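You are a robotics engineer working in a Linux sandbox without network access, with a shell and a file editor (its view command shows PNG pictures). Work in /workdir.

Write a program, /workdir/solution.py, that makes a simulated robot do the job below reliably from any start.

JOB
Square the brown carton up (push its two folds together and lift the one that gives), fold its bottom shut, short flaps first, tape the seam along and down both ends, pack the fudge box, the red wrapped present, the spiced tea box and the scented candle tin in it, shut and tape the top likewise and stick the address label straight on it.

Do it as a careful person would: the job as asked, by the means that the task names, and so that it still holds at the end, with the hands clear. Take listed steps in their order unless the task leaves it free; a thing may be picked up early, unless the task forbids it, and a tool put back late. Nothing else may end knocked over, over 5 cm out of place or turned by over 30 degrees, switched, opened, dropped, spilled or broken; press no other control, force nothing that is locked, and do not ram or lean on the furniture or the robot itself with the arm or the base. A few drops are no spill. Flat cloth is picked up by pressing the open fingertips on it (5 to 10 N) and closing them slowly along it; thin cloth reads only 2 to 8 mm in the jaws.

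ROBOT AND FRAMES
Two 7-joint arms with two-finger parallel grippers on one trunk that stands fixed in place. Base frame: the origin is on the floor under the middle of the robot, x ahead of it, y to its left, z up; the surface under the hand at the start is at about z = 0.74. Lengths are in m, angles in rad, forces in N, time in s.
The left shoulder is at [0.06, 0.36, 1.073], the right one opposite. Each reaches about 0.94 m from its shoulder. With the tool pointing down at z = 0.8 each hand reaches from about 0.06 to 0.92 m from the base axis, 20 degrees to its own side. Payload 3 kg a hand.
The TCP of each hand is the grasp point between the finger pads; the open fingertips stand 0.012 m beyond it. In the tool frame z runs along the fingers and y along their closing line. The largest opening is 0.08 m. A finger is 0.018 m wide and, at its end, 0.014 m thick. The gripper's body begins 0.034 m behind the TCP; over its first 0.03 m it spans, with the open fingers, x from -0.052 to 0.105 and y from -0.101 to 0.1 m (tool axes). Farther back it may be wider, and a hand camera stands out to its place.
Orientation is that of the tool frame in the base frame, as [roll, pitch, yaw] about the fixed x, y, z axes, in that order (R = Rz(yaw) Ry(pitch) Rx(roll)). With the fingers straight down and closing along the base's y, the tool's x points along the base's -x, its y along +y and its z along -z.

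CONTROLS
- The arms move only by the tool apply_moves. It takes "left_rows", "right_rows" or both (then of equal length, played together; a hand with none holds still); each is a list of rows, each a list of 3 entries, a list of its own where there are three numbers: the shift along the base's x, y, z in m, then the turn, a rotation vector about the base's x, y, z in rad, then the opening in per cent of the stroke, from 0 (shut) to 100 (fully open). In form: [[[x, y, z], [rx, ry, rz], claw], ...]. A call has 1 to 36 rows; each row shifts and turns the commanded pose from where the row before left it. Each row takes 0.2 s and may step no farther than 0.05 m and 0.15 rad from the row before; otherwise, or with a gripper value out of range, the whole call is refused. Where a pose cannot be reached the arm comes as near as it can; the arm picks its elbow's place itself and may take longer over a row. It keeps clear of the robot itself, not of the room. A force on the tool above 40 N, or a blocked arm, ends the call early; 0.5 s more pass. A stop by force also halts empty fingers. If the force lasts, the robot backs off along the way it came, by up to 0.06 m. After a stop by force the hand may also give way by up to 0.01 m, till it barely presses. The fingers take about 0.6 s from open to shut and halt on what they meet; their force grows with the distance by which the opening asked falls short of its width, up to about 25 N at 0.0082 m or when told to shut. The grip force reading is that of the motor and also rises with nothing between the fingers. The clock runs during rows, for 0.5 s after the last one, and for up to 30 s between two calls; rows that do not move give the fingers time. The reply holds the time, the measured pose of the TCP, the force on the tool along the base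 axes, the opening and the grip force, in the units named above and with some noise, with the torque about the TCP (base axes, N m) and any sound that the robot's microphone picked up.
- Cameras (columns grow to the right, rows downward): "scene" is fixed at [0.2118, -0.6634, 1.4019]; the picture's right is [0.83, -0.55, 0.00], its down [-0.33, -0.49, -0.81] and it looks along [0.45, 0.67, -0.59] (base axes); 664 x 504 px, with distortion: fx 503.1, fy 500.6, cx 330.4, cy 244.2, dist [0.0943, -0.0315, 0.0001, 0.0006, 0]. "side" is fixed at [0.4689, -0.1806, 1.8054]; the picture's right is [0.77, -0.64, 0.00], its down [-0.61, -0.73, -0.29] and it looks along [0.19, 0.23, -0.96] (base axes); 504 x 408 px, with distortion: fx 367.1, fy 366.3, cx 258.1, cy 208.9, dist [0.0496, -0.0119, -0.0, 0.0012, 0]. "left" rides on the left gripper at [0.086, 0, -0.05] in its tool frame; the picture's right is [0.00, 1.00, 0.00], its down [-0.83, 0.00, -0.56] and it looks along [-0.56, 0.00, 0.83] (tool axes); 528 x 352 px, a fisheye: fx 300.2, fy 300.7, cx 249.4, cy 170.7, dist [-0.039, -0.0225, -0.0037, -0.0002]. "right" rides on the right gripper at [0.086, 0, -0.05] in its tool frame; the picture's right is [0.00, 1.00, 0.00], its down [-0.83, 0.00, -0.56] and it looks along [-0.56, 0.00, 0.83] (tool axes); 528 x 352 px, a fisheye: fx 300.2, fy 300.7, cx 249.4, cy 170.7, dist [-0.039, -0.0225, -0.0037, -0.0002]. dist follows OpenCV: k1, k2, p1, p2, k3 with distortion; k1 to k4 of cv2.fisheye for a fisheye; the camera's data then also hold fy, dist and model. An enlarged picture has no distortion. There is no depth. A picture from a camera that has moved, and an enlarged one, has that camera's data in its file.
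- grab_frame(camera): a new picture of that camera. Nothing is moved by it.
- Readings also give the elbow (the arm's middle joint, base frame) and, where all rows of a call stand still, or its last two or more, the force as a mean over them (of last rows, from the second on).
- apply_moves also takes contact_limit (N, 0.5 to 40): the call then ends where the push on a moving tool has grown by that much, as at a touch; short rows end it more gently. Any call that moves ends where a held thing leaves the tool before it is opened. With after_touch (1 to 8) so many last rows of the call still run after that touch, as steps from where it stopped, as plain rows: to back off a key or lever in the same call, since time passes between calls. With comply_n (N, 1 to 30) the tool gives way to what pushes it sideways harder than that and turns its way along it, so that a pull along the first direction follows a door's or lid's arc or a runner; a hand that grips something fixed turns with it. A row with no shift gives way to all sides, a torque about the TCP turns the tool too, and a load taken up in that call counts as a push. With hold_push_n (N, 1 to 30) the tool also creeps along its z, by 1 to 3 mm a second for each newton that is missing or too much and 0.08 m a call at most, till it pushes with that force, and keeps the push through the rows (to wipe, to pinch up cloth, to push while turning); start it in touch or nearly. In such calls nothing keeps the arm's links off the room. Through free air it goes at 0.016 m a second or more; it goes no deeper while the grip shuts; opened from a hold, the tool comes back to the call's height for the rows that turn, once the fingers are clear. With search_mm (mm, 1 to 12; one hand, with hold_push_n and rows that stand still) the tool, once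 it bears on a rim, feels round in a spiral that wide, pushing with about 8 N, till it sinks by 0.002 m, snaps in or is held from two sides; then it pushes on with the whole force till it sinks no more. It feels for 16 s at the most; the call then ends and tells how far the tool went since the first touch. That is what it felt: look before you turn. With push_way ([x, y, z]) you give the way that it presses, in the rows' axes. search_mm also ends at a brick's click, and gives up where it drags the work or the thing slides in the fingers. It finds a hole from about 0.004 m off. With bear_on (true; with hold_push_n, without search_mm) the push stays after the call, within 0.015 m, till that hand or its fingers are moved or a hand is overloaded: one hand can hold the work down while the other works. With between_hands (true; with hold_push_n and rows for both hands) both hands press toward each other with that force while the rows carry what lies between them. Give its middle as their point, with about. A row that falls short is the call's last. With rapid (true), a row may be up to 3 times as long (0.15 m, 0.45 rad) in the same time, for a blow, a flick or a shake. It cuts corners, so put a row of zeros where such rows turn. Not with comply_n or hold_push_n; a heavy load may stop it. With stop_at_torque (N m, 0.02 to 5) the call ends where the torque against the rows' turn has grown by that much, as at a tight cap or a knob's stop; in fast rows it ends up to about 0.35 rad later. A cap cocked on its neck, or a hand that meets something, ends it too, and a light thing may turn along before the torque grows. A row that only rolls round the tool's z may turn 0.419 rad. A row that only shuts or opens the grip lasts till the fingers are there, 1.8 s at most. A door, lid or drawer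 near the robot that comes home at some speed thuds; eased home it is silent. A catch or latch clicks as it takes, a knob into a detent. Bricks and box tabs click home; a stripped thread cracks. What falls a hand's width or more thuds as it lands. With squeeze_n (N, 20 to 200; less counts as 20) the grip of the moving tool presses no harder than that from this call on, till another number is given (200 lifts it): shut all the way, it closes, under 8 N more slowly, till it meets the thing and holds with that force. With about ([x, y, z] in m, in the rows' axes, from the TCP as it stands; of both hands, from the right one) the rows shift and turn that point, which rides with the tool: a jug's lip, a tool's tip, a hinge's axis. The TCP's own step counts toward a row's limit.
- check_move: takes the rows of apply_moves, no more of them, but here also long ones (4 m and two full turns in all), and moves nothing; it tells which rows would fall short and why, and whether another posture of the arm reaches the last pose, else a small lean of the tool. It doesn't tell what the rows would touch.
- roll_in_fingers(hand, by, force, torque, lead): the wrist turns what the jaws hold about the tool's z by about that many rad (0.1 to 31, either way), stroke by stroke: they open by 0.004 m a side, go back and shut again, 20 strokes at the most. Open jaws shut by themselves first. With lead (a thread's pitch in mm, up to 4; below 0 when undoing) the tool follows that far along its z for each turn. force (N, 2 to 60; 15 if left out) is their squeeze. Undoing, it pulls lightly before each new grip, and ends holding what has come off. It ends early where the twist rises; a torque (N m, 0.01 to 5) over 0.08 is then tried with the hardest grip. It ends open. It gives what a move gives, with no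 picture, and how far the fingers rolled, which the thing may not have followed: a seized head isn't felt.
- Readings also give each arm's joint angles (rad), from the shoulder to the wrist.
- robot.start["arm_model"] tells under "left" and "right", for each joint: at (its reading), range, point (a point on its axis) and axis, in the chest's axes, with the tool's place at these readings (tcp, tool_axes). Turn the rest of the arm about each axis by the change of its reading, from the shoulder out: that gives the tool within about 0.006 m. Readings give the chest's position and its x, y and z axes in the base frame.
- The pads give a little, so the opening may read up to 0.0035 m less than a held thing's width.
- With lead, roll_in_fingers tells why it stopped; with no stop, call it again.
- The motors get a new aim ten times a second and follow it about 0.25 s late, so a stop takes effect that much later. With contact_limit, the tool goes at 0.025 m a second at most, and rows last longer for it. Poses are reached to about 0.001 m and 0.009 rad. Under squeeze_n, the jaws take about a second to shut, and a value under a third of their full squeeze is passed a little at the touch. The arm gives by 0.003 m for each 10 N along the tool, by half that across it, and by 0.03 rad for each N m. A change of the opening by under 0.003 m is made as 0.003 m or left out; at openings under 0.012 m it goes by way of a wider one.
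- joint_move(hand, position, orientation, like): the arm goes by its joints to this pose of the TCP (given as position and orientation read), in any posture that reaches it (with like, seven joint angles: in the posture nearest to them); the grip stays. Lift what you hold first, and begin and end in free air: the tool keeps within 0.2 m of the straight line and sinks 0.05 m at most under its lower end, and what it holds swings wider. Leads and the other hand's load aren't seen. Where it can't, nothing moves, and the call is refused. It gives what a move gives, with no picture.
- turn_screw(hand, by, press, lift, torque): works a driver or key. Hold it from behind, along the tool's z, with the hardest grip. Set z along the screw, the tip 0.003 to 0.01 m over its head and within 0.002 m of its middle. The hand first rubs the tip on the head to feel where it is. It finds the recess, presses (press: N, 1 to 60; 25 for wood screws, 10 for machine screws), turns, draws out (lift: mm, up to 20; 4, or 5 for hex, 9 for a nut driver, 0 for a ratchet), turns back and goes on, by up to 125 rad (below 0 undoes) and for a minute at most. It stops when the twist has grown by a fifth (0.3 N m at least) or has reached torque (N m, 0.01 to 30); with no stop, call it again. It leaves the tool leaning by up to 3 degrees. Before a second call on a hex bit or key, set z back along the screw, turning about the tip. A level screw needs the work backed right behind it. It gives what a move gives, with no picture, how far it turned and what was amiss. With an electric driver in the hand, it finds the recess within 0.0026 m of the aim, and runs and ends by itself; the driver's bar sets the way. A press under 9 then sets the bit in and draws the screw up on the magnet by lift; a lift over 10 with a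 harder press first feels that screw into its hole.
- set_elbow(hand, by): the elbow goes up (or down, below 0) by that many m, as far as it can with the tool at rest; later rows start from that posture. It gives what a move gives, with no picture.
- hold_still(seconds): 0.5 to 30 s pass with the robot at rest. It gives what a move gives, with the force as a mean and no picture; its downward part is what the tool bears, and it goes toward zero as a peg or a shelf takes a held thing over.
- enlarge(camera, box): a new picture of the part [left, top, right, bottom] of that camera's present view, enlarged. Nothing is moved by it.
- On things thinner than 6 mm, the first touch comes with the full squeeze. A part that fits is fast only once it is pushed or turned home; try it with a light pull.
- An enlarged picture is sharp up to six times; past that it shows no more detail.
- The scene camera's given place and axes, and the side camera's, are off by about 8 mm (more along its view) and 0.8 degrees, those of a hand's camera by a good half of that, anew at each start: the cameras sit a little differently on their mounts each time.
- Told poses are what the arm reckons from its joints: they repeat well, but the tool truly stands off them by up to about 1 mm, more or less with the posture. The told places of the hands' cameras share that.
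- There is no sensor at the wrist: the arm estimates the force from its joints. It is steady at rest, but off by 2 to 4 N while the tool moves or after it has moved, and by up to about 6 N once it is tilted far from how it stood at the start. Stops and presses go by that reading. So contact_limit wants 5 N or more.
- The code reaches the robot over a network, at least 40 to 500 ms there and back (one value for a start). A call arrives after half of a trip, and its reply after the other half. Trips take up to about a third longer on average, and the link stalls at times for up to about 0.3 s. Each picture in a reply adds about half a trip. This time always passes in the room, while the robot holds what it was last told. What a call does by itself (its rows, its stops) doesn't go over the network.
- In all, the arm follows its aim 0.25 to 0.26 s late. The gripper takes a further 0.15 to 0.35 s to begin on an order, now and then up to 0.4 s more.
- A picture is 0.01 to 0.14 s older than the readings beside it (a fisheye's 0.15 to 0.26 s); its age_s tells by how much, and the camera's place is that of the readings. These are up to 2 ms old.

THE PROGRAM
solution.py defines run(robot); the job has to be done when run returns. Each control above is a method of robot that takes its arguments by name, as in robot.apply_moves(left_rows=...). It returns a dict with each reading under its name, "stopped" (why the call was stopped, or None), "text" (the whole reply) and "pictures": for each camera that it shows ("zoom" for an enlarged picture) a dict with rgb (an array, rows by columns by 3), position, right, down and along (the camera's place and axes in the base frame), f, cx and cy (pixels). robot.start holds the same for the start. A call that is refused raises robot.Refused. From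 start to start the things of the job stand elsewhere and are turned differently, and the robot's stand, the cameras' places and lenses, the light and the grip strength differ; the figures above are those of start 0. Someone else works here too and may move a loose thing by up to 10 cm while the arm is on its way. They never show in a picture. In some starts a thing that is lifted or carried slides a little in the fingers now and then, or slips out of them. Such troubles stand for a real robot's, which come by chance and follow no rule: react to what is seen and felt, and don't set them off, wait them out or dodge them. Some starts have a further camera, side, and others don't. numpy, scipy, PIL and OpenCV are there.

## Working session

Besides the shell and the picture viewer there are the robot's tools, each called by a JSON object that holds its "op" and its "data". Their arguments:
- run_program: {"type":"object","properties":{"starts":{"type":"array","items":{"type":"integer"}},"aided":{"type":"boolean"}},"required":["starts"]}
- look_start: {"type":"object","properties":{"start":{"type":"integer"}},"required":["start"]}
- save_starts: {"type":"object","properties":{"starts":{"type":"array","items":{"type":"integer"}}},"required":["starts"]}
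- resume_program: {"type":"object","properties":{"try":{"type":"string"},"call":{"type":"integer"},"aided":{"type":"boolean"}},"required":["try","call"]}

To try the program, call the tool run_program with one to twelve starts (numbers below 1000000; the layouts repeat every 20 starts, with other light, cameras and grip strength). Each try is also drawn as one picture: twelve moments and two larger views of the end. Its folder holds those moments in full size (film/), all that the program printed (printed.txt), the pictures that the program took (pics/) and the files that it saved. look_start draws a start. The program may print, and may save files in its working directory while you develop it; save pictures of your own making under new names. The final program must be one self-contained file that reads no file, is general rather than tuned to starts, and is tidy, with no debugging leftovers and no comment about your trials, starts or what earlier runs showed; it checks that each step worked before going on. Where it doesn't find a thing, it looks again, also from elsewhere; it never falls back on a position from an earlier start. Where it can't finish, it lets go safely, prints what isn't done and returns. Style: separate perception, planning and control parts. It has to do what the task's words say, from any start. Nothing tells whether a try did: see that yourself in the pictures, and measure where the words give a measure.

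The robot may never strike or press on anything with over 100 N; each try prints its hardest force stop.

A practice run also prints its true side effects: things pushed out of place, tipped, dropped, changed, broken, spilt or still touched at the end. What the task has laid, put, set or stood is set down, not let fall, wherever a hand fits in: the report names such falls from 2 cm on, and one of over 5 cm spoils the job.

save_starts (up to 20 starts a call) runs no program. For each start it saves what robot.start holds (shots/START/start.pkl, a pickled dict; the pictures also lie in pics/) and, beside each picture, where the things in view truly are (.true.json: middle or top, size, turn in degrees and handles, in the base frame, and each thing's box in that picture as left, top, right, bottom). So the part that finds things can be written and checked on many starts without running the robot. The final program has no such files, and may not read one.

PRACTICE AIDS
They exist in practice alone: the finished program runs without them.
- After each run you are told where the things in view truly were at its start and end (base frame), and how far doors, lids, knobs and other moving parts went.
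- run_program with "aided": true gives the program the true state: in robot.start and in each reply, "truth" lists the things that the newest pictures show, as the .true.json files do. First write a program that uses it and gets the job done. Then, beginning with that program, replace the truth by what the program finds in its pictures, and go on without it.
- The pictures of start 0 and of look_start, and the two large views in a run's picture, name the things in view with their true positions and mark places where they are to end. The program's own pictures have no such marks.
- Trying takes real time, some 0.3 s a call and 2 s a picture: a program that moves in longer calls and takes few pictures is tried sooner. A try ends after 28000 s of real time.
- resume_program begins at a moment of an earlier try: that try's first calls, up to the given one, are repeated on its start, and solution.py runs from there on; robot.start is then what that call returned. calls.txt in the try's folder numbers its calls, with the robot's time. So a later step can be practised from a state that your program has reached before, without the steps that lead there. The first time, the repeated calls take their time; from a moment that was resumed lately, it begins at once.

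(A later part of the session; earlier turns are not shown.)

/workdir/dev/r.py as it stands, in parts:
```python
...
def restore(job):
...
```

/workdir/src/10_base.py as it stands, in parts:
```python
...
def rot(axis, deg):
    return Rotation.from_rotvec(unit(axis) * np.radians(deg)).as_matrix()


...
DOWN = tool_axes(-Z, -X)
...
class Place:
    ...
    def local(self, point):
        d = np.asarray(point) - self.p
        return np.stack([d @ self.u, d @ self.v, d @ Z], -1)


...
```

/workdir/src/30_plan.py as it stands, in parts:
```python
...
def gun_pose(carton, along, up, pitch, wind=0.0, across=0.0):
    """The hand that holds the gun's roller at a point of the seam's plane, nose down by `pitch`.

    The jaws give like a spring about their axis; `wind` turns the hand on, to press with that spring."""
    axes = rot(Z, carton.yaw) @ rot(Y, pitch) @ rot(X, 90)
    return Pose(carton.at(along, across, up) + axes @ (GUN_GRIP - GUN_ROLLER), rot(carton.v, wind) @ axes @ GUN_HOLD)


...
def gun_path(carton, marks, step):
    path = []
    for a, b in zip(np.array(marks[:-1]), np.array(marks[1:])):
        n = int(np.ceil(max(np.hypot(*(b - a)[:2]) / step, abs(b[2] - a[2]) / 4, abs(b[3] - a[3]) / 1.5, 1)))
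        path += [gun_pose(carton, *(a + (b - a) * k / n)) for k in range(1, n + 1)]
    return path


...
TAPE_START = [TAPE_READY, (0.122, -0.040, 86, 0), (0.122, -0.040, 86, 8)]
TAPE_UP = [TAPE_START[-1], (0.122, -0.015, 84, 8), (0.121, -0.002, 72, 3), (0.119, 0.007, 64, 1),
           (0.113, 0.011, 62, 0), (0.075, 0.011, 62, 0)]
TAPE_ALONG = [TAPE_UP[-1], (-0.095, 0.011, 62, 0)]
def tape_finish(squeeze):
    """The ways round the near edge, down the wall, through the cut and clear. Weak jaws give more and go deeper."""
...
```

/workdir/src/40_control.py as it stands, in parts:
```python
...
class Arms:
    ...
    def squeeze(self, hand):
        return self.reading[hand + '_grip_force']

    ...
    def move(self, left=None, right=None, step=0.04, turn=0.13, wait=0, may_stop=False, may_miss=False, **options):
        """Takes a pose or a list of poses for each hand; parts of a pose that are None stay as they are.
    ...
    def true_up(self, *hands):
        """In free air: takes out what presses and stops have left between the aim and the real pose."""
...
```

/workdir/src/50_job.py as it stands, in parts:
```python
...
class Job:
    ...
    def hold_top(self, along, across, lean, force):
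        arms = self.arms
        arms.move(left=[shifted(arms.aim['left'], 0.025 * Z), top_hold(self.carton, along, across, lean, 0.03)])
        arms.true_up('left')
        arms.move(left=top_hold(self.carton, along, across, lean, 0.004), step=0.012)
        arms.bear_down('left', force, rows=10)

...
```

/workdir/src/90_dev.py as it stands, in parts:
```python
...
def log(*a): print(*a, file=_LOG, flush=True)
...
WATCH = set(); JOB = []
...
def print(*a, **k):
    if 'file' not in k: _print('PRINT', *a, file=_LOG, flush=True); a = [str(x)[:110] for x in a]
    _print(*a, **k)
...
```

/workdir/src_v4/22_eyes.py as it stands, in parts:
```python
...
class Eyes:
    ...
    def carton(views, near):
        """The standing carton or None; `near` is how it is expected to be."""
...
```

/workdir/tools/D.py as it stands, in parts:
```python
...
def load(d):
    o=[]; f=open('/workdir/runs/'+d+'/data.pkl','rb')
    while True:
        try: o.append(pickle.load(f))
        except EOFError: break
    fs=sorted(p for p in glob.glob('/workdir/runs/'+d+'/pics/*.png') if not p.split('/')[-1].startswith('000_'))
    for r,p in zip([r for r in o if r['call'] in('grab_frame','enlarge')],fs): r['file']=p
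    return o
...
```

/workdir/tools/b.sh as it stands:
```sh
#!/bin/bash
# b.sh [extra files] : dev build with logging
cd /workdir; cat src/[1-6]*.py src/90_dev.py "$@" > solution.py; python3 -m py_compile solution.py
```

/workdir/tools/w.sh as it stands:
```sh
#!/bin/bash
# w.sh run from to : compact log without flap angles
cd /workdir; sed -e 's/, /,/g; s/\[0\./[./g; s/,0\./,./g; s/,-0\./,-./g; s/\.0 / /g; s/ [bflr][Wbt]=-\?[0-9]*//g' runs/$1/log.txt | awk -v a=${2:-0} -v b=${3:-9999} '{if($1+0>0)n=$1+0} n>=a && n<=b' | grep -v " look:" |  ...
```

View /workdir/runs/084_start73/film.png

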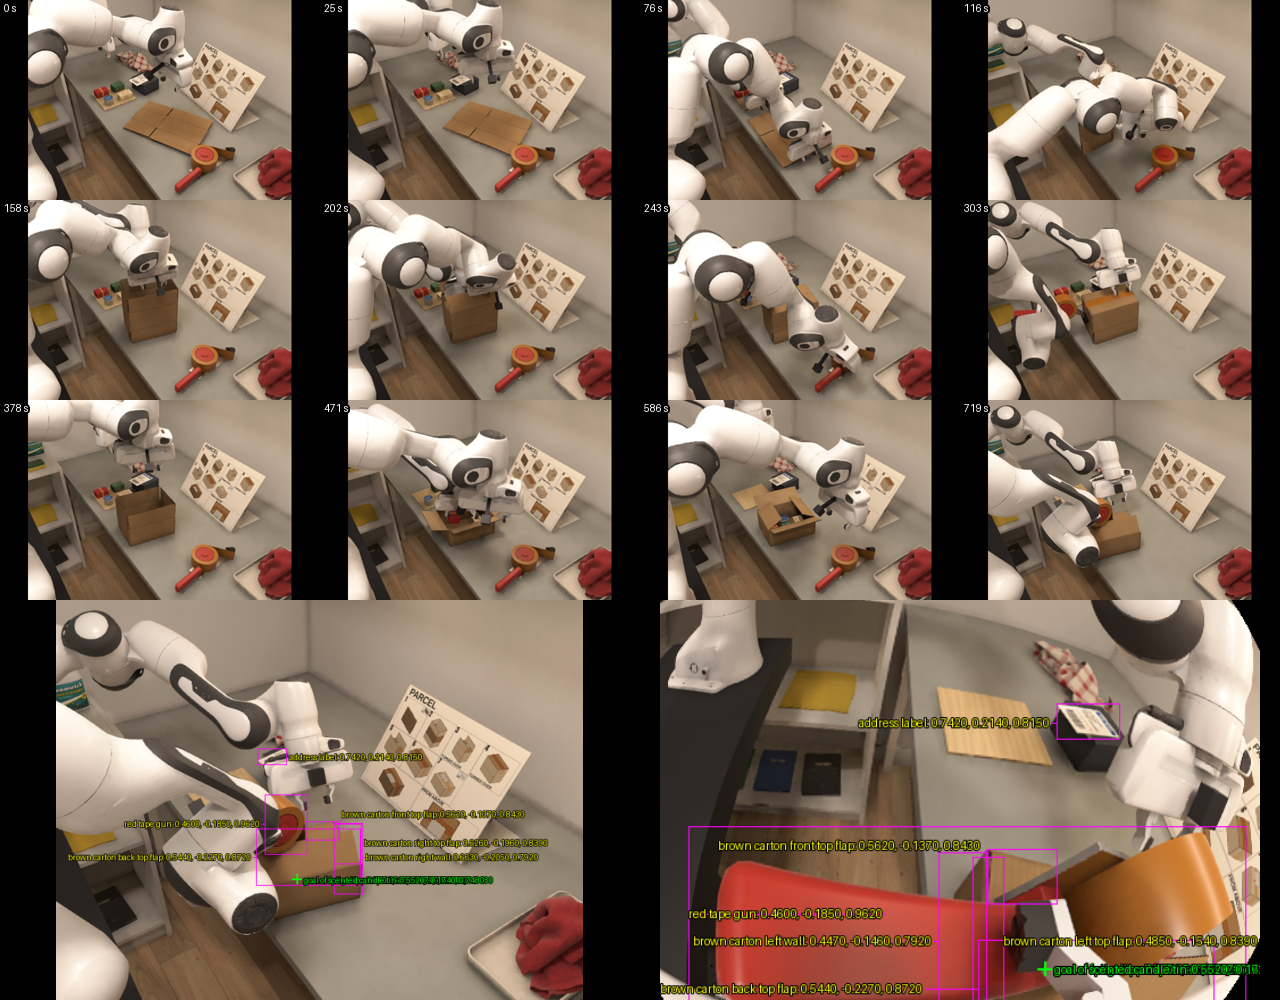

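```bash
cd /workdir && for r in 082_start40 082_start53; do W=200 tools/w.sh $r 245 285 | grep -E "fetch_gun|draw_tape" | head -16; echo; done; python3 - <<'E'
import sys; sys.path.insert(0,'/workdir/tools'); from P import *
from scipy.spatial.transform import Rotation as Ro
for d in ('084_start73','082_start40'):
    D=load(d)
    for r in D:
        w=r['who'][0] if r['who'] else ''
        if r['n']>240 and r['call']=='apply_moves' and ('fetch_gun' in w or 'draw_tape' in w) and 'red tape gun' in r['fresh']:
            R=Ro.from_euler('xyz',r['right_orientation']).as_matrix(); t=r['fresh']['red tape gun']
            A=R@rot(Y,-17.5).T if False else R
            print(d,r['n'],w,np.round((np.array(t['centre'])-r['right_position'])@R@(rot(Y,-17.5)@DOWN).T*1000,1),t['yaw'],t['tilt'])
    print(t)
E
```

```text
248 t635 fetch_gun:1431 L[-4,2,16] o71.8 R[1,0,0] o43.7 q-0.13 g0 | C[.595,-.013,.792] y-8 t90 gun[.65,-.416,.769] y10 t0
249 t637 fetch_gun:1432 L[-4,2,16] o71.8 R[2,-1,0] o22.1 q0.25 g21 | C[.595,-.013,.792] y-8 t90 gun[.65,-.417,.769] y10 t0
250 t639 fetch_gun:1436 L[-4,2,16] o71.8 R[2,0,-5] o22.1 q0.29 g21 | C[.595,-.013,.792] y-8 t90 gun[.65,-.417,.879] y10 t0
251 t644 fetch_gun:1437 L[-4,2,16] o71.8 R[1,0,-3] o22.1 q0.21 g21 | C[.595,-.013,.792] y-8 t90 gun[.751,-.378,.956] y-9 t90
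252 t647 draw_tape:1449 L[-4,2,15] o71.8 R[2,-1,-2] o22.1 q0.28 g22 | C[.595,-.013,.792] y-8 t90 gun[.785,-.121,.957] y-11 t90
253 t648 draw_tape:1450 L[-1,2,16] o71.8 R[1,0,-2] o22.1 q0.12 g22 | C[.595,-.013,.792] y-8 t90 gun[.77,-.118,.947] y-11 t90
254 t652 draw_tape:1452 L[-2,2,16] o71.8 R[6,-1,-1] o24.2 q-0.55 g21 | C[.595,-.013,.792] y-8 t90 gun[.751,-.116,.947] y-13 t89 heard: rip
255 t658 draw_tape:1456 L[-1,2,16] o71.8 R[3,0,6] o22.4 q-0.38 g21 | C[.595,-.013,.792] y-8 t90 gun[.644,-.1,1.004] y-9 t89 heard: rip,rip,rip
260 t673 draw_tape:1458 L[-1,3,16] o47.8 R[4,-2,8] o22.4 q-0.31 g21 | C[.595,-.013,.792] y-8 t90 gun[.474,-.076,1.004] y-9 t89 heard: rip,rip,rip
265 t689 draw_tape:1461 L[-1,2,19] o48.3 R[-5,0,-3] o22.6 q0.53 g21 | C[.596,-.013,.792] y-8 t90 gun[.339,-.059,.911] y-9 t90 heard: rip,rip
266 t693 draw_tape:1461 L[-1,2,20] o48.3 R[-4,-1,-2] o24.2 q0.56 g21 | C[.596,-.013,.792] y-8 t90 gun[.345,-.06,.864] y-10 t91 heard: rip,snap,rip
267 t696 draw_tape:1461 L[-1,2,19] o48.3 R[-1,1,-1] o23.4 q0.31 g21 | C[.596,-.013,.792] y-8 t90 gun[.414,-.07,.92] y-11 t89
268 t701 draw_tape:1461 L[-1,2,20] o48.3 R[2,-1,-4] o22.1 q0.11 g21 | C[.596,-.013,.792] y-8 t90 gun[.379,-.064,.938] y-14 t89 heard: snap
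270 t705 draw_tape:1463 L[1,0,1] o47.7 R[1,0,-2] o22.1 q0.27 g21 | C[.596,-.013,.792] y-8 t90 gun[.39,-.207,.955] y-14 t89

254 t592 fetch_gun:1431 L[0,7,17] o72.2 R[0,1,0] o44 q-0.14 g0 | C[.596,-.01,.792] y-9 t90 gun[.645,-.413,.769] y8 t0
255 t594 fetch_gun:1432 L[0,6,17] o72.2 R[0,1,0] o22 q-0.15 g20 | C[.596,-.01,.792] y-9 t90 gun[.645,-.413,.769] y8 t0
256 t596 fetch_gun:1436 L[0,7,17] o72.2 R[0,2,-5] o22 q0.03 g20 | C[.596,-.01,.792] y-9 t90 gun[.645,-.413,.877] y8 t2
257 t600 fetch_gun:1437 L[0,6,17] o72.2 R[-1,1,-5] o22 q-0.11 g20 | C[.596,-.01,.792] y-9 t90 gun[.744,-.375,.956] y9 t91
258 t603 draw_tape:1449 L[0,6,17] o72.2 R[0,1,-4] o22 q-0.13 g20 | C[.596,-.01,.792] y-9 t90 gun[.783,-.118,.958] y5 t91
259 t604 draw_tape:1450 L[-1,7,17] o72.2 R[1,2,-4] o22 q0.00 g20 | C[.596,-.01,.792] y-9 t90 gun[.768,-.115,.948] y5 t91
260 t608 draw_tape:1452 L[-1,7,17] o72.2 R[4,2,-5] o24.2 q-0.81 g20 | C[.596,-.01,.792] y-9 t90 gun[.75,-.113,.948] y1 t91 heard: rip
261 t613 draw_tape:1456 L[0,7,16] o72.2 R[1,2,5] o22.3 q-0.75 g20 | C[.596,-.011,.792] y-9 t90 gun[.642,-.095,1.004] y-9 t90 heard: rip,rip
266 t628 draw_tape:1458 L[-5,0,15] o48.1 R[2,2,4] o22.3 q-0.77 g21 | C[.596,-.011,.792] y-9 t90 gun[.474,-.069,1.004] y-9 t90 heard: rip,rip,rip
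271 t643 draw_tape:1461 L[-3,1,19] o48.2 R[-5,4,-4] o22.9 q0.34 g20 | C[.597,-.011,.792] y-9 t90 gun[.34,-.047,.912] y-8 t91 heard: rip,rip
272 t647 draw_tape:1461 L[-4,2,20] o48.2 R[-3,3,-4] o24.4 q0.39 g20 | C[.597,-.011,.792] y-9 t90 gun[.346,-.05,.865] y-9 t92 heard: rip,snap,rip
273 t650 draw_tape:1461 L[-4,2,20] o48.2 R[-2,3,-2] o23.5 q0.13 g20 | C[.597,-.011,.792] y-9 t90 gun[.414,-.06,.92] y-9 t91
274 t654 draw_tape:1461 L[-4,2,20] o48.2 R[0,2,-5] o22.1 q-0.01 g20 | C[.597,-.011,.792] y-9 t90 gun[.38,-.054,.938] y-9 t90 heard: snap
276 t658 draw_tape:1463 L[-2,1,-1] o48.1 R[1,2,-4] o22 q0.11 g20 | C[.597,-.011,.792] y-9 t90 gun[.388,-.197,.956] y-8 t90

084_start73 250 fetch_gun:1432 [39.1 18.2 -0. ] 8.0 0
084_start73 251 fetch_gun:1433 [39.4 17.1 -0.3] 8.0 0
084_start73 252 fetch_gun:1437 [39.1 17.3 -0.2] 8.0 1
084_start73 253 fetch_gun:1438 [39.  17.2 -0.8] -4.0 90
084_start73 254 draw_tape:1450 [106.4   3.1  13.5] -151.0 87
084_start73 255 draw_tape:1451 [105.6   9.6  14.1] -106.0 87
084_start73 256 draw_tape:1452 [95.8 10.  14.4] -109.0 87
084_start73 257 draw_tape:1453 [88.2 26.6 12.1] -47.0 87
084_start73 258 draw_tape:1456 [85.4 31.9 11.4] -46.0 87
084_start73 259 draw_tape:1456 [82.1 37.7 11.4] -45.0 87
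084_start73 260 draw_tape:1456 [78.6 42.  11.2] -46.0 87
084_start73 261 draw_tape:1457 [86.3 29.1  8.2] -11.0 88
084_start73 266 draw_tape:1459 [80.3 54.1  9.6] -11.0 83
084_start73 271 draw_tape:1462 [92.  31.1 -6.9] 0.0 91
084_start73 272 draw_tape:1462 [85.3 46.2 -7.7] 0.0 86
084_start73 273 draw_tape:1462 [64.7 70.9 -5.8] -2.0 84
084_start73 274 draw_tape:1462 [50.1 85.2 -2. ] -6.0 82
084_start73 276 draw_tape:1464 [ 50.2  82.7 -13.7] 4.0 91
{'name': 'red tape gun', 'centre': [0.46, -0.185, 0.962], 'size': [0.307, 0.125, 0.058], 'yaw': 4.0, 'tilt': 91, 'foot_top_z': [0.84, 1.085], 'handles': [[0.369, -0.192, 0.987]]}
082_start40 248 fetch_gun:1431 [39.1 18.1 -0.4] 10.0 0
082_start40 249 fetch_gun:1432 [38.5 17.2  1.4] 10.0 0
082_start40 250 fetch_gun:1436 [38.9 17.5  1.1] 10.0 0
082_start40 251 fetch_gun:1437 [38.5 17.5  1.9] -9.0 90
082_start40 252 draw_tape:1449 [39.3 16.9  1.8] -11.0 90
082_start40 253 draw_tape:1450 [39.6 17.8  1.7] -11.0 90
082_start40 254 draw_tape:1452 [38.1 21.8  1.3] -13.0 89
082_start40 255 draw_tape:1456 [41.5 19.1  1.8] -9.0 89
082_start40 260 draw_tape:1458 [41.2 18.5  2.5] -9.0 89
082_start40 265 draw_tape:1461 [43.1 16.1  3.3] -9.0 90
082_start40 266 draw_tape:1461 [42.9 12.1  3.5] -10.0 91
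082_start40 267 draw_tape:1461 [42.5 14.6  3.6] -11.0 89
082_start40 268 draw_tape:1461 [42.3 16.6  3. ] -14.0 89
082_start40 270 draw_tape:1463 [42.6 17.2  2.9] -14.0 89
{'name': 'red tape gun', 'centre': [0.39, -0.207, 0.955], 'size': [0.307, 0.125, 0.058], 'yaw': -14.0, 'tilt': 89, 'foot_top_z': [0.793, 1.118], 'handles': [[0.358, -0.201, 1.044]]}
```

```bash
cd /workdir && grep -H FARLEG runs/082*/log.txt; cat tools/res.py; for r in runs/07[08]*/log.txt runs/082*/log.txt; do echo -n "$r: "; grep -E "draw_tape" $r | awk '{printf "%s%s ", substr($3,11), ($0~/snap/)?"S":(($0~/rip/)?"r":"-")}' ; echo; done | cut -c1-330 | head -40
```

```text
runs/082_start40/log.txt:FARLEG -0.04
runs/082_start40/log.txt:FARLEG -0.04
runs/082_start46/log.txt:FARLEG -0.04
runs/082_start46/log.txt:FARLEG -0.04
runs/082_start53/log.txt:FARLEG -0.04
runs/082_start53/log.txt:FARLEG -0.04
runs/082_start56/log.txt:FARLEG -0.028
runs/082_start56/log.txt:FARLEG -0.04
runs/082_start60/log.txt:FARLEG -0.016
runs/082_start60/log.txt:FARLEG -0.016
runs/082_start63/log.txt:FARLEG -0.04
runs/082_start63/log.txt:FARLEG -0.04
# res.py run call : prints dev code that restores the Job's state of that run at that call
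import sys,re; sys.path.insert(0,'/workdir/tools'); from D import *
d,n=sys.argv[1],int(sys.argv[2]); D=load(d); r=[x for x in D if x['n']==n][0]
print('CALL0=%d'%n); print('def restore(job):')
for k in('mounts','whites'): print('    job.eyes.%s={h:np.array(v) for h,v in %r.items()}'%(k,{h:v.tolist() for h,v in r[k].items()}))
num=r'(-?[0-9.]+)'; seen={}; first={}
for l in open('/workdir/runs/%s/log.txt'%d):
    if l[0].isdigit() and int(l.split()[0])>n: break
    m=re.match(r'SEE carton .*\] \[ *%s +%s +%s *\] y%s s%s (\[.*?\])'%((num,)*5),l)
    if m: seen['c']=m.groups()
    m=re.match(r'SEE ([a-z ]+?) [0-9. ]+\[.*\] \[ *%s +%s +%s *\] %s'%((num,)*4),l)
    if m and m.group(1)!='carton': seen[m.group(1)]=m.groups()[1:]; first.setdefault(m.group(1),m.groups()[1:])
if 'c' in seen: print('    job.carton=Carton((%s,%s,%s),%s,%s,zip(FLAPS,%s))'%seen.pop('c'))
print('    T={getattr(t,"name",t):t for t in (FLAT,GUN,LABEL,*ITEMS)}')
for k,v in seen.items():
    if k!='upturned tape gun': print('    job.places[T[%r]]=Place((%s,%s,%s),%s,T[%r])'%(k,*v,k))
print('    job.gun_home=Place((%s,%s,%s),%s,GUN)'%first['tape gun'])
runs/070_start38/log.txt: 1275- 1276- 1278r 1282r 1284r 1286r 1287r 1288- 1289S 1290- 1290- 
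runs/070_start39/log.txt: 1275- 1276- 1278r 1282r 1284r 1286r 1287r 1288S 1289- 1290- 1290- 1275- 1276- 1278r 1282r 1284r 1286r 1287S 1288S 1289- 1290- 1290- 
runs/070_start40/log.txt: 
runs/070_start41/log.txt: 1275- 1276- 1277- 1278r 1282r 1284r 1286r 1287r 1288S 1289- 1290- 1290- 1275- 1276- 1278r 1282r 1284r 1286r 1287S 1288r 1289S 1290- 1290- 
runs/070_start42/log.txt: 1275- 1276- 1278r 1282r 1284r 1286r 1287r 1288S 1289- 1290- 1290- 1275- 1276- 1277- 1278r 1282r 1284r 1286r 1287S 1288S 1289- 1290- 1290- 
runs/070_start43/log.txt: 1275- 1276- 1278r 1282r 1284r 1286r 1287r 1288- 1289S 1290- 1290- 1275- 1276- 1278r 1282r 1284r 1286r 1287S 1288- 1289S 1290- 1290- 
runs/070_start44/log.txt: 1275- 1276- 1278r 1282r 1284r 1286r 1287r 1288- 1289S 1290- 1290- 1275- 1276- 1278r 1282r 1284r 1286r 1287S 1288- 1289S 1290- 1290- 
runs/070_start45/log.txt: 1275- 1276- 1278r 1282r 1284r 1286r 1287r 1288- 1289S 1290- 1290- 1275- 1276- 1278r 1282r 1284r 1286r 1287S 1288- 1289S 1290- 1290- 
runs/078_start40/log.txt: 1432- 1433- 1435r 1439r 1441r 1444r 1444r 1444- 1444S 1445- 1445- 
runs/078_start46/log.txt: 1432- 1433- 1435r 1439r 1441r 1444r 1444r 1444S 1444- 1445- 1445- 
runs/078_start53/log.txt: 1432- 1433- 1434- 1435r 1439r 1441r 1444r 1444- 1444r 1444r 1444- 1444S 1445- 1445- 1432- 1433- 1435r 1439r 1441r 1444r 1444S 1444- 1444S 1445- 1445- 
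runs/078_start56/log.txt: 1432- 1433- 1435r 1439r 1441r 1444r 1444r 1444- 1444S 1445- 1445- 
runs/078_start58/log.txt: 1432- 1433- 1435r 1439r 1441r 1444- 1444- 1444r 1444r 1444- 1444S 1445- 1445- 1432- 1433- 1435r 1439r 1441r 1444r 1444S 1444- 1444S 1445- 1445- 
runs/078_start59/log.txt: 1432- 1433- 1435r 1439r 1441r 1444- 1444r 1444r 1444- 1444S 1445- 1445- 1432- 1433- 1435r 1439r 1441r 1444r 1444S 1444r 1444S 1445- 1445- 
runs/078_start60/log.txt: 1432- 1433- 1435r 1439r 1441r 1444r 1444r 1444- 1444S 1445- 1445- 
runs/078_start61/log.txt: 1432- 1433- 1435r 1439r 1441r 1444- 1444- 1444r 1444r 1444- 1444S 1445- 1445- 1432- 1433- 1435r 1439r 1441r 1444r 1444S 1444- 1444S 1445- 1445- 
runs/078_start62/log.txt: 1432- 1433- 1435r 1439r 1441r 1444r 1444r 1444r 1444- 1444S 1445- 1445- 1432- 1433- 1435r 1439r 1441r 1444r 1444S 1444S 1444- 1445- 1445- 
runs/078_start63/log.txt: 1432- 1433- 1434- 1435r 1439r 1441r 1444- 1444- 1444r 1444r 1444S 1444- 1445- 1445- 
runs/078_start64/log.txt: 1432- 1433- 1435r 1439r 1441r 1444r 1444r 1444- 1444S 1445- 1445- 1432- 1433- 1434- 1435r 1439r 1441r 1444r 1444S 1444- 1444S 1445- 1445- 
runs/078_start65/log.txt: 1432- 1433- 1434- 1435r 1439r 1441r 1444r 1444r 1444- 1444S 1445- 1445- 1432- 1433- 1435r 1439r 1441r 1444r 1444S 1444- 1444S 1445- 1445- 
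runs/082_start40/log.txt: 1449- 1450- 1452r 1456r 1458r 1461r 1461r 1461- 1461S 1463- 1449- 1450- 1452r 1456r 1458r 1461r 1461S 1461- 1461S 1463- 
runs/082_start46/log.txt: 1449- 1450- 1452r 1456r 1458r 1461r 1461r 1461- 1461S 1463- 1449- 1450- 1452r 1456r 1458r 1461r 1461S 1461S 1461- 1463- 
runs/082_start53/log.txt: 1449- 1450- 1452r 1456r 1458r 1461r 1461r 1461- 1461S 1463- 1449- 1450- 1452r 1456r 1458r 1461r 1461S 1461- 1461S 1463- 
runs/082_start56/log.txt: 1449- 1450- 1452r 1456r 1458r 1461r 1461r 1461- 1461S 1463- 1449- 1450- 1452r 1456r 1458r 1461r 1461S 1461- 1461S 1463- 
runs/082_start60/log.txt: 1449- 1450- 1452r 1456r 1458r 1461r 1461r 1461- 1461S 1463- 1449- 1450- 1452r 1456r 1458r 1461r 1461r 1461- 1461S 1463- 
runs/082_start63/log.txt: 1449- 1450- 1452r 1456r 1458r 1461r 1461r 1461S 1461- 1463- 1449- 1450- 1452r 1456r 1458r 1461r 1461S 1461S 1461- 1463- 
```

```bash
cd /workdir && grep -E "fetch_gun|draw_tape" runs/082_start46/log.txt | tail -14 | cut -c1-100 | head -7
N=$(grep "fetch_gun:1437" runs/082_start46/log.txt | tail -1 | cut -d' ' -f1); echo $N
python3 tools/res.py 082_start46 $N > dev/r.py
cat > dev/t6.py <<'E'
Z0 = -0.016
def main(job, steps):
    global TAPE_READY, TAPE_START
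    restore(job); self = job; arms, carton = job.arms, job.carton; WATCH.add('red tape gun')
    arms.aim['right'] = arms.aim['right']._replace(grip=0); arms.aim['left'] = arms.aim['left']._replace(grip=90)
    TAPE_READY = (0.142, Z0, 86, 0); TAPE_START = [TAPE_READY, (0.122, Z0, 86, 0), (0.122, Z0, 86, 8)]; TAPE_UP[0] = TAPE_START[-1]
    arms.move(right=gun_pose(carton, 0.158, -0.03, 86), step=0.025)
    arms.move(right=gun_pose(carton, *TAPE_READY), step=0.01)
    arms.true_up('right')
    arms.move(right=gun_path(carton, TAPE_START, 0.003), wait=2)
    for wind in (12, 16, 20):
        if 'rip' not in arms.heard:
            arms.move(right=gun_pose(carton, *TAPE_START[-1][:3], wind), turn=0.03, wait=2)
    arms.move(right=gun_path(carton, TAPE_UP, 0.005), wait=2)
    self.hold_top(0, 0.058, 40, 16)
    arms.move(right=gun_path(carton, TAPE_ALONG, 0.008), wait=2)
    self.hold_top(0.065, 0.005, 26, 20)
    over, down, cut, leave = tape_finish(arms.squeeze('right'))
    arms.move(right=gun_path(carton, over, 0.004), wait=2)
    for p in gun_path(carton, down, 0.004):
        arms.move(right=p); log('DEPTH', np.round(carton.local(p.p)[2] - carton.local(gun_pose(carton, -0.12, 0, 11).p)[2], 3))
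    for marks in (cut, leave): arms.move(right=gun_path(carton, marks, 0.005), wait=2)
E
tools/b.sh dev/r.py dev/t6.py
```

```text
249 t564 fetch_gun:1431 L[-1, 6, 15] o72.6 R[2, -1, -1] o44.1 q0.28 g0 | C[0.598, -0.014, 0.792] y-9
250 t566 fetch_gun:1432 L[0, 5, 14] o72.6 R[0, -1, 0] o22.0 q0.48 g44 | C[0.598, -0.014, 0.792] y-9.
251 t568 fetch_gun:1436 L[-1, 6, 16] o72.6 R[2, 0, -6] o22.0 q0.31 g44 | C[0.598, -0.014, 0.792] y-9
252 t572 fetch_gun:1437 L[-1, 5, 15] o72.6 R[3, 2, -6] o22.0 q0.41 g44 | C[0.598, -0.014, 0.792] y-9
253 t575 draw_tape:1449 L[-2, 5, 16] o72.6 R[2, 2, -7] o22.0 q0.29 g44 | C[0.598, -0.014, 0.792] y-9
254 t576 draw_tape:1450 L[-1, 6, 15] o72.6 R[2, 1, -7] o22.0 q0.35 g44 | C[0.598, -0.014, 0.792] y-9
255 t579 draw_tape:1452 L[-3, 6, 16] o72.6 R[11, 1, -6] o23.6 q-1.16 g44 | C[0.598, -0.014, 0.792] y
252
```

{"op": "resume_program", "data": {"try": "082_start46", "call": 252, "aided": true}}

```text
start 46: the program ran to its end; ended at 634 s after 31 calls; force stops 0; side effects: parcel front top is still touched; tape gun is still touched; picture: runs/085_start46/film.png
truly, at the start (base frame, m): brown carton middle [0.644, -0.047, 0.742], turned -76.0 degrees; fudge box middle [0.637, 0.201, 0.761], turned -9.0 degrees; brown carton inside top [0.601, -0.058, 0.818], turned -76.0 degrees; red wrapped present middle [0.55, 0.305, 0.763], turned -7.0 degrees; spiced tea box middle [0.65, 0.292, 0.765], turned -4.0 degrees; scented candle tin middle [0.54, 0.212, 0.764], turned -97.0 degrees; address label middle [0.765, 0.223, 0.815], turned -107.0 degrees; brown carton back wall middle [0.679, -0.193, 0.751], turned to 178.0 degrees (shut 90.0, open 0.0); plywood mat middle [0.595, 0.252, 0.743], turned -97.0 degrees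; brown carton right wall middle [0.687, -0.228, 0.744], turned to 2.0 degrees (shut 90.0, open 0.0); brown carton back bottom flap middle [0.593, -0.214, 0.751], turned to 0.0 degrees (shut 90.0, open 0.0); brown carton back top flap middle [0.765, -0.172, 0.751], turned to 0.0 degrees (shut 90.0, open 0.0); brown carton right bottom flap middle [0.605, -0.247, 0.744], turned to -0.0 degrees (shut 90.0, open 0.0); brown carton right top flap middle [0.77, -0.207, 0.744], turned to -0.0 degrees (shut 90.0, open 0.0); brown carton left wall middle [0.636, -0.013, 0.748], turned to 2.0 degrees (shut 90.0, open 0.0); brown carton front bottom flap middle [0.558, -0.068, 0.742], turned to 0.0 degrees (shut 90.0, open 0.0)
truly, at the end (base frame, m): brown carton middle [0.6, -0.014, 0.792], turned -9.0 degrees; fudge box middle [0.66, -0.105, 0.762], turned -99.0 degrees; brown carton inside top [0.588, -0.09, 0.748], turned -9.0 degrees; red wrapped present middle [0.527, -0.083, 0.764], turned -100.0 degrees; spiced tea box middle [0.59, -0.112, 0.762], turned -99.0 degrees; scented candle tin middle [0.601, -0.047, 0.762], turned 164.0 degrees; address label middle [0.765, 0.223, 0.815], turned -107.0 degrees; brown carton right top flap middle [0.664, -0.104, 0.839], turned to 90.0 degrees (shut 90.0, open 0.0); red tape gun middle [0.383, -0.058, 0.939], turned -10.0 degrees; brown carton front top flap middle [0.594, -0.052, 0.843], turned to 90.3 degrees (shut 90.0, open 0.0); brown carton back top flap middle [0.588, -0.129, 0.843], turned to 90.3 degrees (shut 90.0, open 0.0); brown carton right wall middle [0.702, -0.109, 0.792], turned to 87.5 degrees (shut 90.0, open 0.0); brown carton back wall middle [0.582, -0.167, 0.792], turned to 92.5 degrees (shut 90.0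, open 0.0); brown carton front bottom flap middle [0.594, -0.052, 0.742], turned to 90.0 degrees (shut 90.0, open 0.0); brown carton left top flap middle [0.519, -0.078, 0.839], turned to 90.0 degrees (shut 90.0, open 0.0); brown carton back bottom flap middle [0.588, -0.129, 0.742], turned to 90.0 degrees (shut 90.0, open 0.0)
truly, parts that move: brown carton back wall turns from 90 (shut) to 0 (open) degrees: 178 at the start, 45 to 178 on the way, 92.5 at the end; brown carton right wall turns from 90 (shut) to 0 (open) degrees: 2 at the start, 2 to 135 on the way, 87.5 at the end; brown carton back bottom flap turns from 90 (shut) to 0 (open) degrees: 0 at the start, -62.2 to 90.3 on the way, 90 at the end; brown carton back top flap turns from 90 (shut) to 0 (open) degrees: 0 at the start, -63 to 90.3 on the way, 90.3 at the end; brown carton right bottom flap turns from 90 (shut) to 0 (open) degrees: -0 at the start, -0 to 124.1 on the way, 89.7 at the end; brown carton right top flap turns from 90 (shut) to 0 (open) degrees: -0 at the start, -66.2 to 121.4 on the way, 90 at the end; brown carton left wall turns from 90 (shut) to 0 (open) degrees: 2 at the start, 2 to 135 on the way, 87.5 at the end; brown carton front bottom flap turns from 90 (shut) to 0 (open) degrees: 0 at the start, -79.2 to 90.3 on the way, 90 at the end
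```

```bash
cd /workdir && sed -e 's/ [bflr][Wbt]=-\?[0-9]*//g; s/| C.*t90 gun/gun/' runs/085_start46/log.txt | cut -c1-150 | paste -sd' ' | sed 's/ DEPTH/ D/g; s/ \([0-9][0-9][0-9] t[0-9]\)/\n\1/g' | cut -c1-170; sed -i 's/^Z0 = .*/Z0 = -0.040/' dev/t6.py; tools/b.sh dev/r.py dev/t6.py
```

```text
253 t575 main:1763 L[-1, 5, 15] o72.6 R[3, 2, -7] o22.0 q0.28 g44 gun[0.786, -0.121, 0.958] y-14.0 t90
254 t576 main:1764 L[-1, 6, 16] o72.6 R[3, 1, -7] o22.0 q0.39 g43 gun[0.77, -0.119, 0.972] y-15.0 t90
255 t580 main:1766 L[-2, 6, 16] o72.6 R[10, 1, -6] o23.6 q-1.18 g44 gun[0.753, -0.118, 0.972] y-14.0 t90 heard: rip
256 t584 main:1770 L[-2, 6, 15] o72.6 R[3, 0, 1] o22.0 q-0.19 g44 gun[0.644, -0.1, 1.005] y-9.0 t90 heard: rip, rip
257 t588 hold_top:1442 L[0, 0, 0] o48.6 R[3, 1, 4] o22.0 q-0.14 g44 gun[0.643, -0.1, 1.005] y-9.0 t90
258 t588 hold_top:1443 L[1, 2, -1] o48.6 R[4, 1, 5] o22.0 q-0.02 g44 gun[0.643, -0.1, 1.005] y-9.0 t90
259 t590 hold_top:1444 L[0, 4, 8] o48.6 R[4, 0, 4] o22.0 q-0.06 g44 gun[0.643, -0.1, 1.005] y-9.0 t90
260 t592 hold_top:1445 L[-2, 5, 16] o48.6 R[4, 0, 4] o22.0 q-0.09 g44 gun[0.643, -0.1, 1.005] y-9.0 t90
261 t598 main:1772 L[-2, 5, 16] o48.6 R[3, 1, 6] o22.0 q-0.23 g44 gun[0.477, -0.074, 1.005] y-9.0 t90 heard: rip, rip, rip
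262 t599 hold_top:1442 L[0, 1, 0] o48.6 R[3, 2, 5] o22.0 q-0.44 g44 gun[0.476, -0.074, 1.004] y-9.0 t90
263 t600 hold_top:1443 L[1, 0, 0] o48.6 R[3, 1, 6] o22.0 q-0.35 g44 gun[0.476, -0.074, 1.004] y-9.0 t90
264 t601 hold_top:1444 L[2, 1, 2] o48.6 R[3, 1, 6] o22.0 q-0.34 g44 gun[0.476, -0.074, 1.005] y-9.0 t90
265 t604 hold_top:1445 L[-1, 5, 19] o48.6 R[3, 1, 5] o22.0 q-0.37 g44 gun[0.476, -0.074, 1.004] y-9.0 t90
266 t612 main:1775 L[1, 2, 20] o48.6 R[-6, 3, -7] o22.0 q1.09 g44 gun[0.34, -0.052, 0.913] y-9.0 t90 heard: rip, rip
267 t613 main:1777 L[2, 1, 20] o48.6 R[-6, 2, -5] o22.0 q1.01 g44 gun[0.34, -0.052, 0.91] y-9.0 t90 D -0.005
268 t614 main:1777 L[3, 0, 20] o48.6 R[-6, 3, -5] o22.0 q1.10 g45 gun[0.341, -0.052, 0.908] y-9.0 t90 D -0.008
269 t615 main:1777 L[3, 1, 20] o48.3 R[-7, 3, -6] o22.0 q0.91 g44 gun[0.341, -0.052, 0.904] y-9.0 t90 heard: rip D -0.012
270 t616 main:1777 L[3, 0, 20] o48.3 R[-7, 2, -5] o22.0 q0.89 g44 gun[0.341, -0.052, 0.9] y-9.0 t90 D -0.016
271 t616 main:1777 L[3, 0, 20] o48.3 R[-6, 2, -6] o22.0 q0.81 g44 gun[0.341, -0.052, 0.896] y-9.0 t90 D -0.02
272 t617 main:1777 L[3, 1, 20] o48.3 R[-6, 2, -6] o22.0 q0.86 g44 gun[0.341, -0.052, 0.892] y-9.0 t90 D -0.024
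273 t618 main:1777 L[3, 1, 20] o48.3 R[-6, 2, -6] o22.0 q0.84 g44 gun[0.341, -0.052, 0.888] y-9.0 t90 D -0.028
274 t619 main:1777 L[3, 0, 20] o48.3 R[-6, 2, -6] o22.0 q0.75 g44 gun[0.341, -0.052, 0.884] y-9.0 t90 heard: rip D -0.032
275 t620 main:1777 L[3, 1, 20] o48.3 R[-6, 2, -5] o22.0 q0.96 g44 gun[0.341, -0.052, 0.88] y-9.0 t90 D -0.036
276 t620 main:1777 L[3, 0, 20] o48.3 R[-6, 3, -6] o22.0 q0.97 g44 gun[0.341, -0.052, 0.876] y-9.0 t90 D -0.04
277 t621 main:1777 L[3, 0, 19] o48.3 R[-5, 3, -4] o22.0 q0.90 g44 gun[0.341, -0.052, 0.872] y-9.0 t90 heard: snap, rip D -0.044
278 t622 main:1777 L[3, 1, 20] o48.3 R[-4, 2, -6] o22.0 q1.00 g44 gun[0.341, -0.052, 0.868] y-9.0 t90 D -0.048
279 t623 main:1777 L[3, 0, 20] o48.3 R[-6, 1, -6] o22.0 q0.95 g44 gun[0.341, -0.053, 0.864] y-9.0 t90 D -0.052
280 t624 main:1777 L[3, 0, 19] o48.3 R[-4, 1, -5] o22.0 q0.88 g44 gun[0.341, -0.053, 0.86] y-9.0 t90 heard: rip D -0.056
281 t625 main:1777 L[3, 0, 20] o48.3 R[-6, 2, -6] o22.0 q0.75 g44 gun[0.341, -0.053, 0.856] y-9.0 t90 D -0.06
282 t628 main:1778 L[3, 0, 20] o48.3 R[-3, 3, -4] o22.0 q0.58 g44 gun[0.418, -0.064, 0.923] y-9.0 t90
283 t634 main:1778 L[3, 0, 20] o48.3 R[2, 1, -8] o22.0 q0.46 g44 gun[0.383, -0.058, 0.939] y-10.0 t90 heard: snap
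```

{"op": "resume_program", "data": {"try": "082_start46", "call": 252, "aided": true}}

```text
start 46: the program ran to its end; ended at 634 s after 31 calls; force stops 0; side effects: parcel front top is still touched; tape gun is still touched; picture: runs/086_start46/film.png
truly, at the start (base frame, m): brown carton middle [0.644, -0.047, 0.742], turned -76.0 degrees; fudge box middle [0.637, 0.201, 0.761], turned -9.0 degrees; brown carton inside top [0.601, -0.058, 0.818], turned -76.0 degrees; red wrapped present middle [0.55, 0.305, 0.763], turned -7.0 degrees; spiced tea box middle [0.65, 0.292, 0.765], turned -4.0 degrees; scented candle tin middle [0.54, 0.212, 0.764], turned -97.0 degrees; address label middle [0.765, 0.223, 0.815], turned -107.0 degrees; brown carton back wall middle [0.679, -0.193, 0.751], turned to 178.0 degrees (shut 90.0, open 0.0); plywood mat middle [0.595, 0.252, 0.743], turned -97.0 degrees; brown carton right wall middle [0.687, -0.228, 0.744], turned to 2.0 degrees (shut 90.0, open 0.0); brown carton back bottom flap middle [0.593, -0.214, 0.751], turned to 0.0 degrees (shut 90.0, open 0.0); brown carton back top flap middle [0.765, -0.172, 0.751], turned to 0.0 degrees (shut 90.0, open 0.0); brown carton right bottom flap middle [0.605, -0.247, 0.744], turned to -0.0 degrees (shut 90.0, open 0.0); brown carton right top flap middle [0.77, -0.207, 0.744], turned to -0.0 degrees (shut 90.0, open 0.0); brown carton left wall middle [0.636, -0.013, 0.748], turned to 2.0 degrees (shut 90.0, open 0.0); brown carton front bottom flap middle [0.558, -0.068, 0.742], turned to 0.0 degrees (shut 90.0, open 0.0)
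truly, at the end (base frame, m): brown carton middle [0.601, -0.015, 0.792], turned -9.0 degrees; address label middle [0.765, 0.223, 0.815], turned -107.0 degrees; brown carton right top flap middle [0.664, -0.104, 0.839], turned to 90.0 degrees (shut 90.0, open 0.0); red tape gun middle [0.382, -0.058, 0.939], turned -7.0 degrees; brown carton front top flap middle [0.594, -0.052, 0.843], turned to 90.3 degrees (shut 90.0, open 0.0); brown carton back top flap middle [0.588, -0.129, 0.843], turned to 90.3 degrees (shut 90.0, open 0.0); brown carton right wall middle [0.702, -0.109, 0.792], turned to 87.5 degrees (shut 90.0, open 0.0); brown carton back wall middle [0.582, -0.167, 0.792], turned to 92.5 degrees (shut 90.0, open 0.0); brown carton left top flap middle [0.519, -0.078, 0.839], turned to 90.0 degrees (shut 90.0, open 0.0); brown carton left wall middle [0.481, -0.073, 0.792], turned to 87.5 degrees (shut 90.0, open 0.0); label feeder middle [0.79, 0.215, 0.777], turned -107.0 degrees; leaflet middle [1.031, -0.108, 0.873], turned -91.0 degrees; plywood mat middle [0.595, 0.252, 0.743], turned -97.0 degrees
truly, parts that move: brown carton back wall turns from 90 (shut) to 0 (open) degrees: 178 at the start, 92.5 to 178 on the way, 92.5 at the end; brown carton right wall turns from 90 (shut) to 0 (open) degrees: 2 at the start, 2 to 87.5 on the way, 87.5 at the end; brown carton back bottom flap turns from 90 (shut) to 0 (open) degrees: 0 at the start, 0 to 90 on the way, 90 at the end; brown carton back top flap turns from 90 (shut) to 0 (open) degrees: 0 at the start, 0 to 90.3 on the way, 90.3 at the end; brown carton right bottom flap turns from 90 (shut) to 0 (open) degrees: -0 at the start, -0 to -0 on the way, -0 at the end; brown carton right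 top flap turns from 90 (shut) to 0 (open) degrees: -0 at the start, -0 to 90 on the way, 90 at the end; brown carton left wall turns from 90 (shut) to 0 (open) degrees: 2 at the start, 2 to 87.6 on the way, 87.5 at the end; brown carton front bottom flap turns from 90 (shut) to 0 (open) degrees: 0 at the start, 0 to 0 on the way, 0 at the end
```

```bash
cd /workdir && sed -e 's/ [bflr][Wbt]=-\?[0-9]*//g; s/| C.*t90 gun/gun/' runs/086_start46/log.txt | cut -c1-150 | paste -sd' ' | sed 's/ DEPTH/ D/g; s/ \([0-9][0-9][0-9] t[0-9]\)/\n\1/g' | cut -c1-170 | tail -18
```

```text
266 t613 main:1775 L[1, 2, 19] o48.6 R[-5, 2, -6] o22.0 q0.88 g44 gun[0.34, -0.052, 0.913] y-9.0 t90 heard: rip, rip
267 t614 main:1777 L[2, 2, 18] o48.6 R[-7, 3, -6] o22.0 q1.07 g44 gun[0.341, -0.052, 0.91] y-9.0 t90 D -0.005
268 t614 main:1777 L[1, 3, 20] o48.6 R[-7, 3, -6] o22.0 q1.03 g44 gun[0.341, -0.052, 0.907] y-9.0 t90 D -0.008
269 t615 main:1777 L[1, 3, 20] o48.6 R[-6, 2, -6] o22.0 q0.87 g44 gun[0.341, -0.052, 0.904] y-9.0 t90 heard: rip D -0.012
270 t616 main:1777 L[1, 3, 20] o48.6 R[-7, 1, -5] o22.0 q0.87 g44 gun[0.341, -0.052, 0.9] y-9.0 t90 D -0.016
271 t617 main:1777 L[1, 3, 20] o48.6 R[-6, 2, -5] o22.0 q0.97 g44 gun[0.341, -0.052, 0.896] y-9.0 t90 D -0.02
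272 t618 main:1777 L[1, 3, 20] o48.6 R[-7, 3, -6] o22.0 q0.92 g44 gun[0.341, -0.052, 0.892] y-9.0 t90 D -0.024
273 t619 main:1777 L[1, 3, 20] o48.6 R[-7, 2, -6] o22.0 q0.91 g44 gun[0.341, -0.052, 0.888] y-9.0 t90 D -0.028
274 t620 main:1777 L[1, 3, 20] o48.6 R[-6, 3, -6] o22.0 q0.83 g44 gun[0.341, -0.052, 0.884] y-9.0 t90 heard: rip D -0.032
275 t620 main:1777 L[2, 3, 20] o48.6 R[-6, 2, -5] o22.0 q0.94 g44 gun[0.341, -0.052, 0.88] y-9.0 t90 D -0.036
276 t621 main:1777 L[1, 3, 20] o48.6 R[-5, 2, -5] o22.0 q0.83 g44 gun[0.341, -0.052, 0.876] y-9.0 t90 D -0.04
277 t622 main:1777 L[1, 3, 20] o48.6 R[-3, 3, -5] o22.0 q0.86 g44 gun[0.341, -0.052, 0.872] y-9.0 t90 D -0.044
278 t623 main:1777 L[1, 4, 20] o48.6 R[-6, 2, -7] o22.0 q0.72 g44 gun[0.341, -0.052, 0.868] y-9.0 t90 heard: snap, rip D -0.048
279 t624 main:1777 L[1, 3, 20] o48.6 R[-6, 2, -6] o22.0 q0.88 g44 gun[0.341, -0.052, 0.864] y-9.0 t90 D -0.052
280 t625 main:1777 L[1, 3, 20] o48.6 R[-6, 1, -6] o22.0 q0.79 g45 gun[0.341, -0.052, 0.86] y-9.0 t90 D -0.056
281 t625 main:1777 L[1, 3, 20] o48.6 R[-5, 2, -7] o22.0 q0.64 g44 gun[0.341, -0.052, 0.856] y-9.0 t90 heard: rip D -0.06
282 t628 main:1778 L[1, 3, 20] o48.6 R[-3, 1, -2] o22.0 q0.85 g44 gun[0.417, -0.064, 0.923] y-9.0 t90
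283 t634 main:1778 L[1, 3, 20] o48.6 R[2, 2, -8] o22.0 q0.29 g44 gun[0.382, -0.058, 0.939] y-7.0 t90 heard: snap
```

```bash
cd /workdir && N=$(grep "fetch_gun:1437" runs/082_start56/log.txt | tail -1 | cut -d' ' -f1); echo $N; python3 tools/res.py 082_start56 $N > dev/r.py; tools/b.sh dev/r.py dev/t6.py; grep "fetch_gun:1437" runs/082_start56/log.txt | cut -c1-100
```

```text
273
92 t227 fetch_gun:1437 L[1, 1, 15] o72.5 R[-3, 0, -8] o22.1 q-0.48 g31 | C[0.628, -0.013, 0.866] y17
273 t630 fetch_gun:1437 L[-1, 3, 14] o72.5 R[-3, 0, -9] o22.1 q-0.26 g31 | C[0.595, -0.012, 0.792] y
```

{"op": "resume_program", "data": {"try": "082_start56", "call": 273, "aided": true}}

```text
start 56: the program ran to its end; ended at 693 s after 30 calls; force stops 0; side effects: parcel front top is still touched; tape gun is still touched; fudge box was let fall 2 cm into its place; picture: runs/087_start56/film.png
truly, at the start (base frame, m): brown carton middle [0.62, -0.084, 0.742], turned -79.0 degrees; fudge box middle [0.645, 0.207, 0.761], turned -8.0 degrees; brown carton inside top [0.576, -0.092, 0.818], turned -79.0 degrees; red wrapped present middle [0.557, 0.31, 0.763], turned -6.0 degrees; spiced tea box middle [0.657, 0.298, 0.765], turned -3.0 degrees; scented candle tin middle [0.548, 0.217, 0.764], turned -96.0 degrees; address label middle [0.773, 0.224, 0.815], turned -79.0 degrees; plywood mat middle [0.602, 0.257, 0.743], turned -96.0 degrees; brown carton back wall middle [0.648, -0.231, 0.751], turned to 178.0 degrees (shut 90.0, open 0.0); brown carton back bottom flap middle [0.561, -0.248, 0.751], turned to 0.0 degrees (shut 90.0, open 0.0); brown carton right bottom flap middle [0.572, -0.281, 0.744], turned to -0.0 degrees (shut 90.0, open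 0.0); brown carton back top flap middle [0.736, -0.214, 0.751], turned to 0.0 degrees (shut 90.0, open 0.0); label feeder middle [0.799, 0.229, 0.777], turned -79.0 degrees; brown carton right top flap middle [0.739, -0.249, 0.744], turned to -0.0 degrees (shut 90.0, open 0.0); red tape gun middle [0.637, -0.412, 0.769], turned 5.0 degrees; brown carton front bottom flap middle [0.533, -0.1, 0.742], turned to 0.0 degrees (shut 90.0, open 0.0)
truly, at the end (base frame, m): brown carton middle [0.597, -0.012, 0.792], turned -9.0 degrees; fudge box middle [0.65, -0.104, 0.762], turned -99.0 degrees; brown carton inside top [0.585, -0.088, 0.748], turned -9.0 degrees; red wrapped present middle [0.522, -0.078, 0.764], turned -102.0 degrees; spiced tea box middle [0.585, -0.112, 0.762], turned -98.0 degrees; scented candle tin middle [0.594, -0.046, 0.762], turned 165.0 degrees; address label middle [0.773, 0.224, 0.815], turned -79.0 degrees; brown carton right top flap middle [0.66, -0.102, 0.839], turned to 90.0 degrees (shut 90.0, open 0.0); red tape gun middle [0.379, -0.055, 0.939], turned -9.0 degrees; brown carton front top flap middle [0.591, -0.05, 0.843], turned to 90.3 degrees (shut 90.0, open 0.0); brown carton back top flap middle [0.585, -0.127, 0.843], turned to 90.3 degrees (shut 90.0, open 0.0); brown carton right wall middle [0.698, -0.107, 0.792], turned to 87.4 degrees (shut 90.0, open 0.0); brown carton back wall middle [0.579, -0.165, 0.792], turned to 92.6 degrees (shut 90.0, open 0.0); brown carton front bottom flap middle [0.591, -0.05, 0.742], turned to 90.0 degrees (shut 90.0, open 0.0); brown carton back bottom flap middle [0.585, -0.127, 0.742], turned to 90.0 degrees (shut 90.0, open 0.0); brown carton left top flap middle [0.515, -0.075,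 0.839], turned to 90.0 degrees (shut 90.0, open 0.0)
truly, parts that move: brown carton back wall turns from 90 (shut) to 0 (open) degrees: 178 at the start, 45.6 to 178 on the way, 92.6 at the end; brown carton back bottom flap turns from 90 (shut) to 0 (open) degrees: 0 at the start, -62.6 to 90.3 on the way, 90 at the end; brown carton right bottom flap turns from 90 (shut) to 0 (open) degrees: -0 at the start, -0 to 122.9 on the way, 89.7 at the end; brown carton back top flap turns from 90 (shut) to 0 (open) degrees: 0 at the start, -62.2 to 90.3 on the way, 90.3 at the end; brown carton right top flap turns from 90 (shut) to 0 (open) degrees: -0 at the start, -65.1 to 125.6 on the way, 90 at the end; brown carton front bottom flap turns from 90 (shut) to 0 (open) degrees: 0 at the start, -78.8 to 90.3 on the way, 90 at the end; brown carton left top flap turns from 90 (shut) to 0 (open) degrees: 0 at the start, -65.7 to 125.4 on the way, 90 at the end; brown carton left wall turns from 90 (shut) to 0 (open) degrees: 2 at the start, 2 to 134.4 on the way, 87.4 at the end
```

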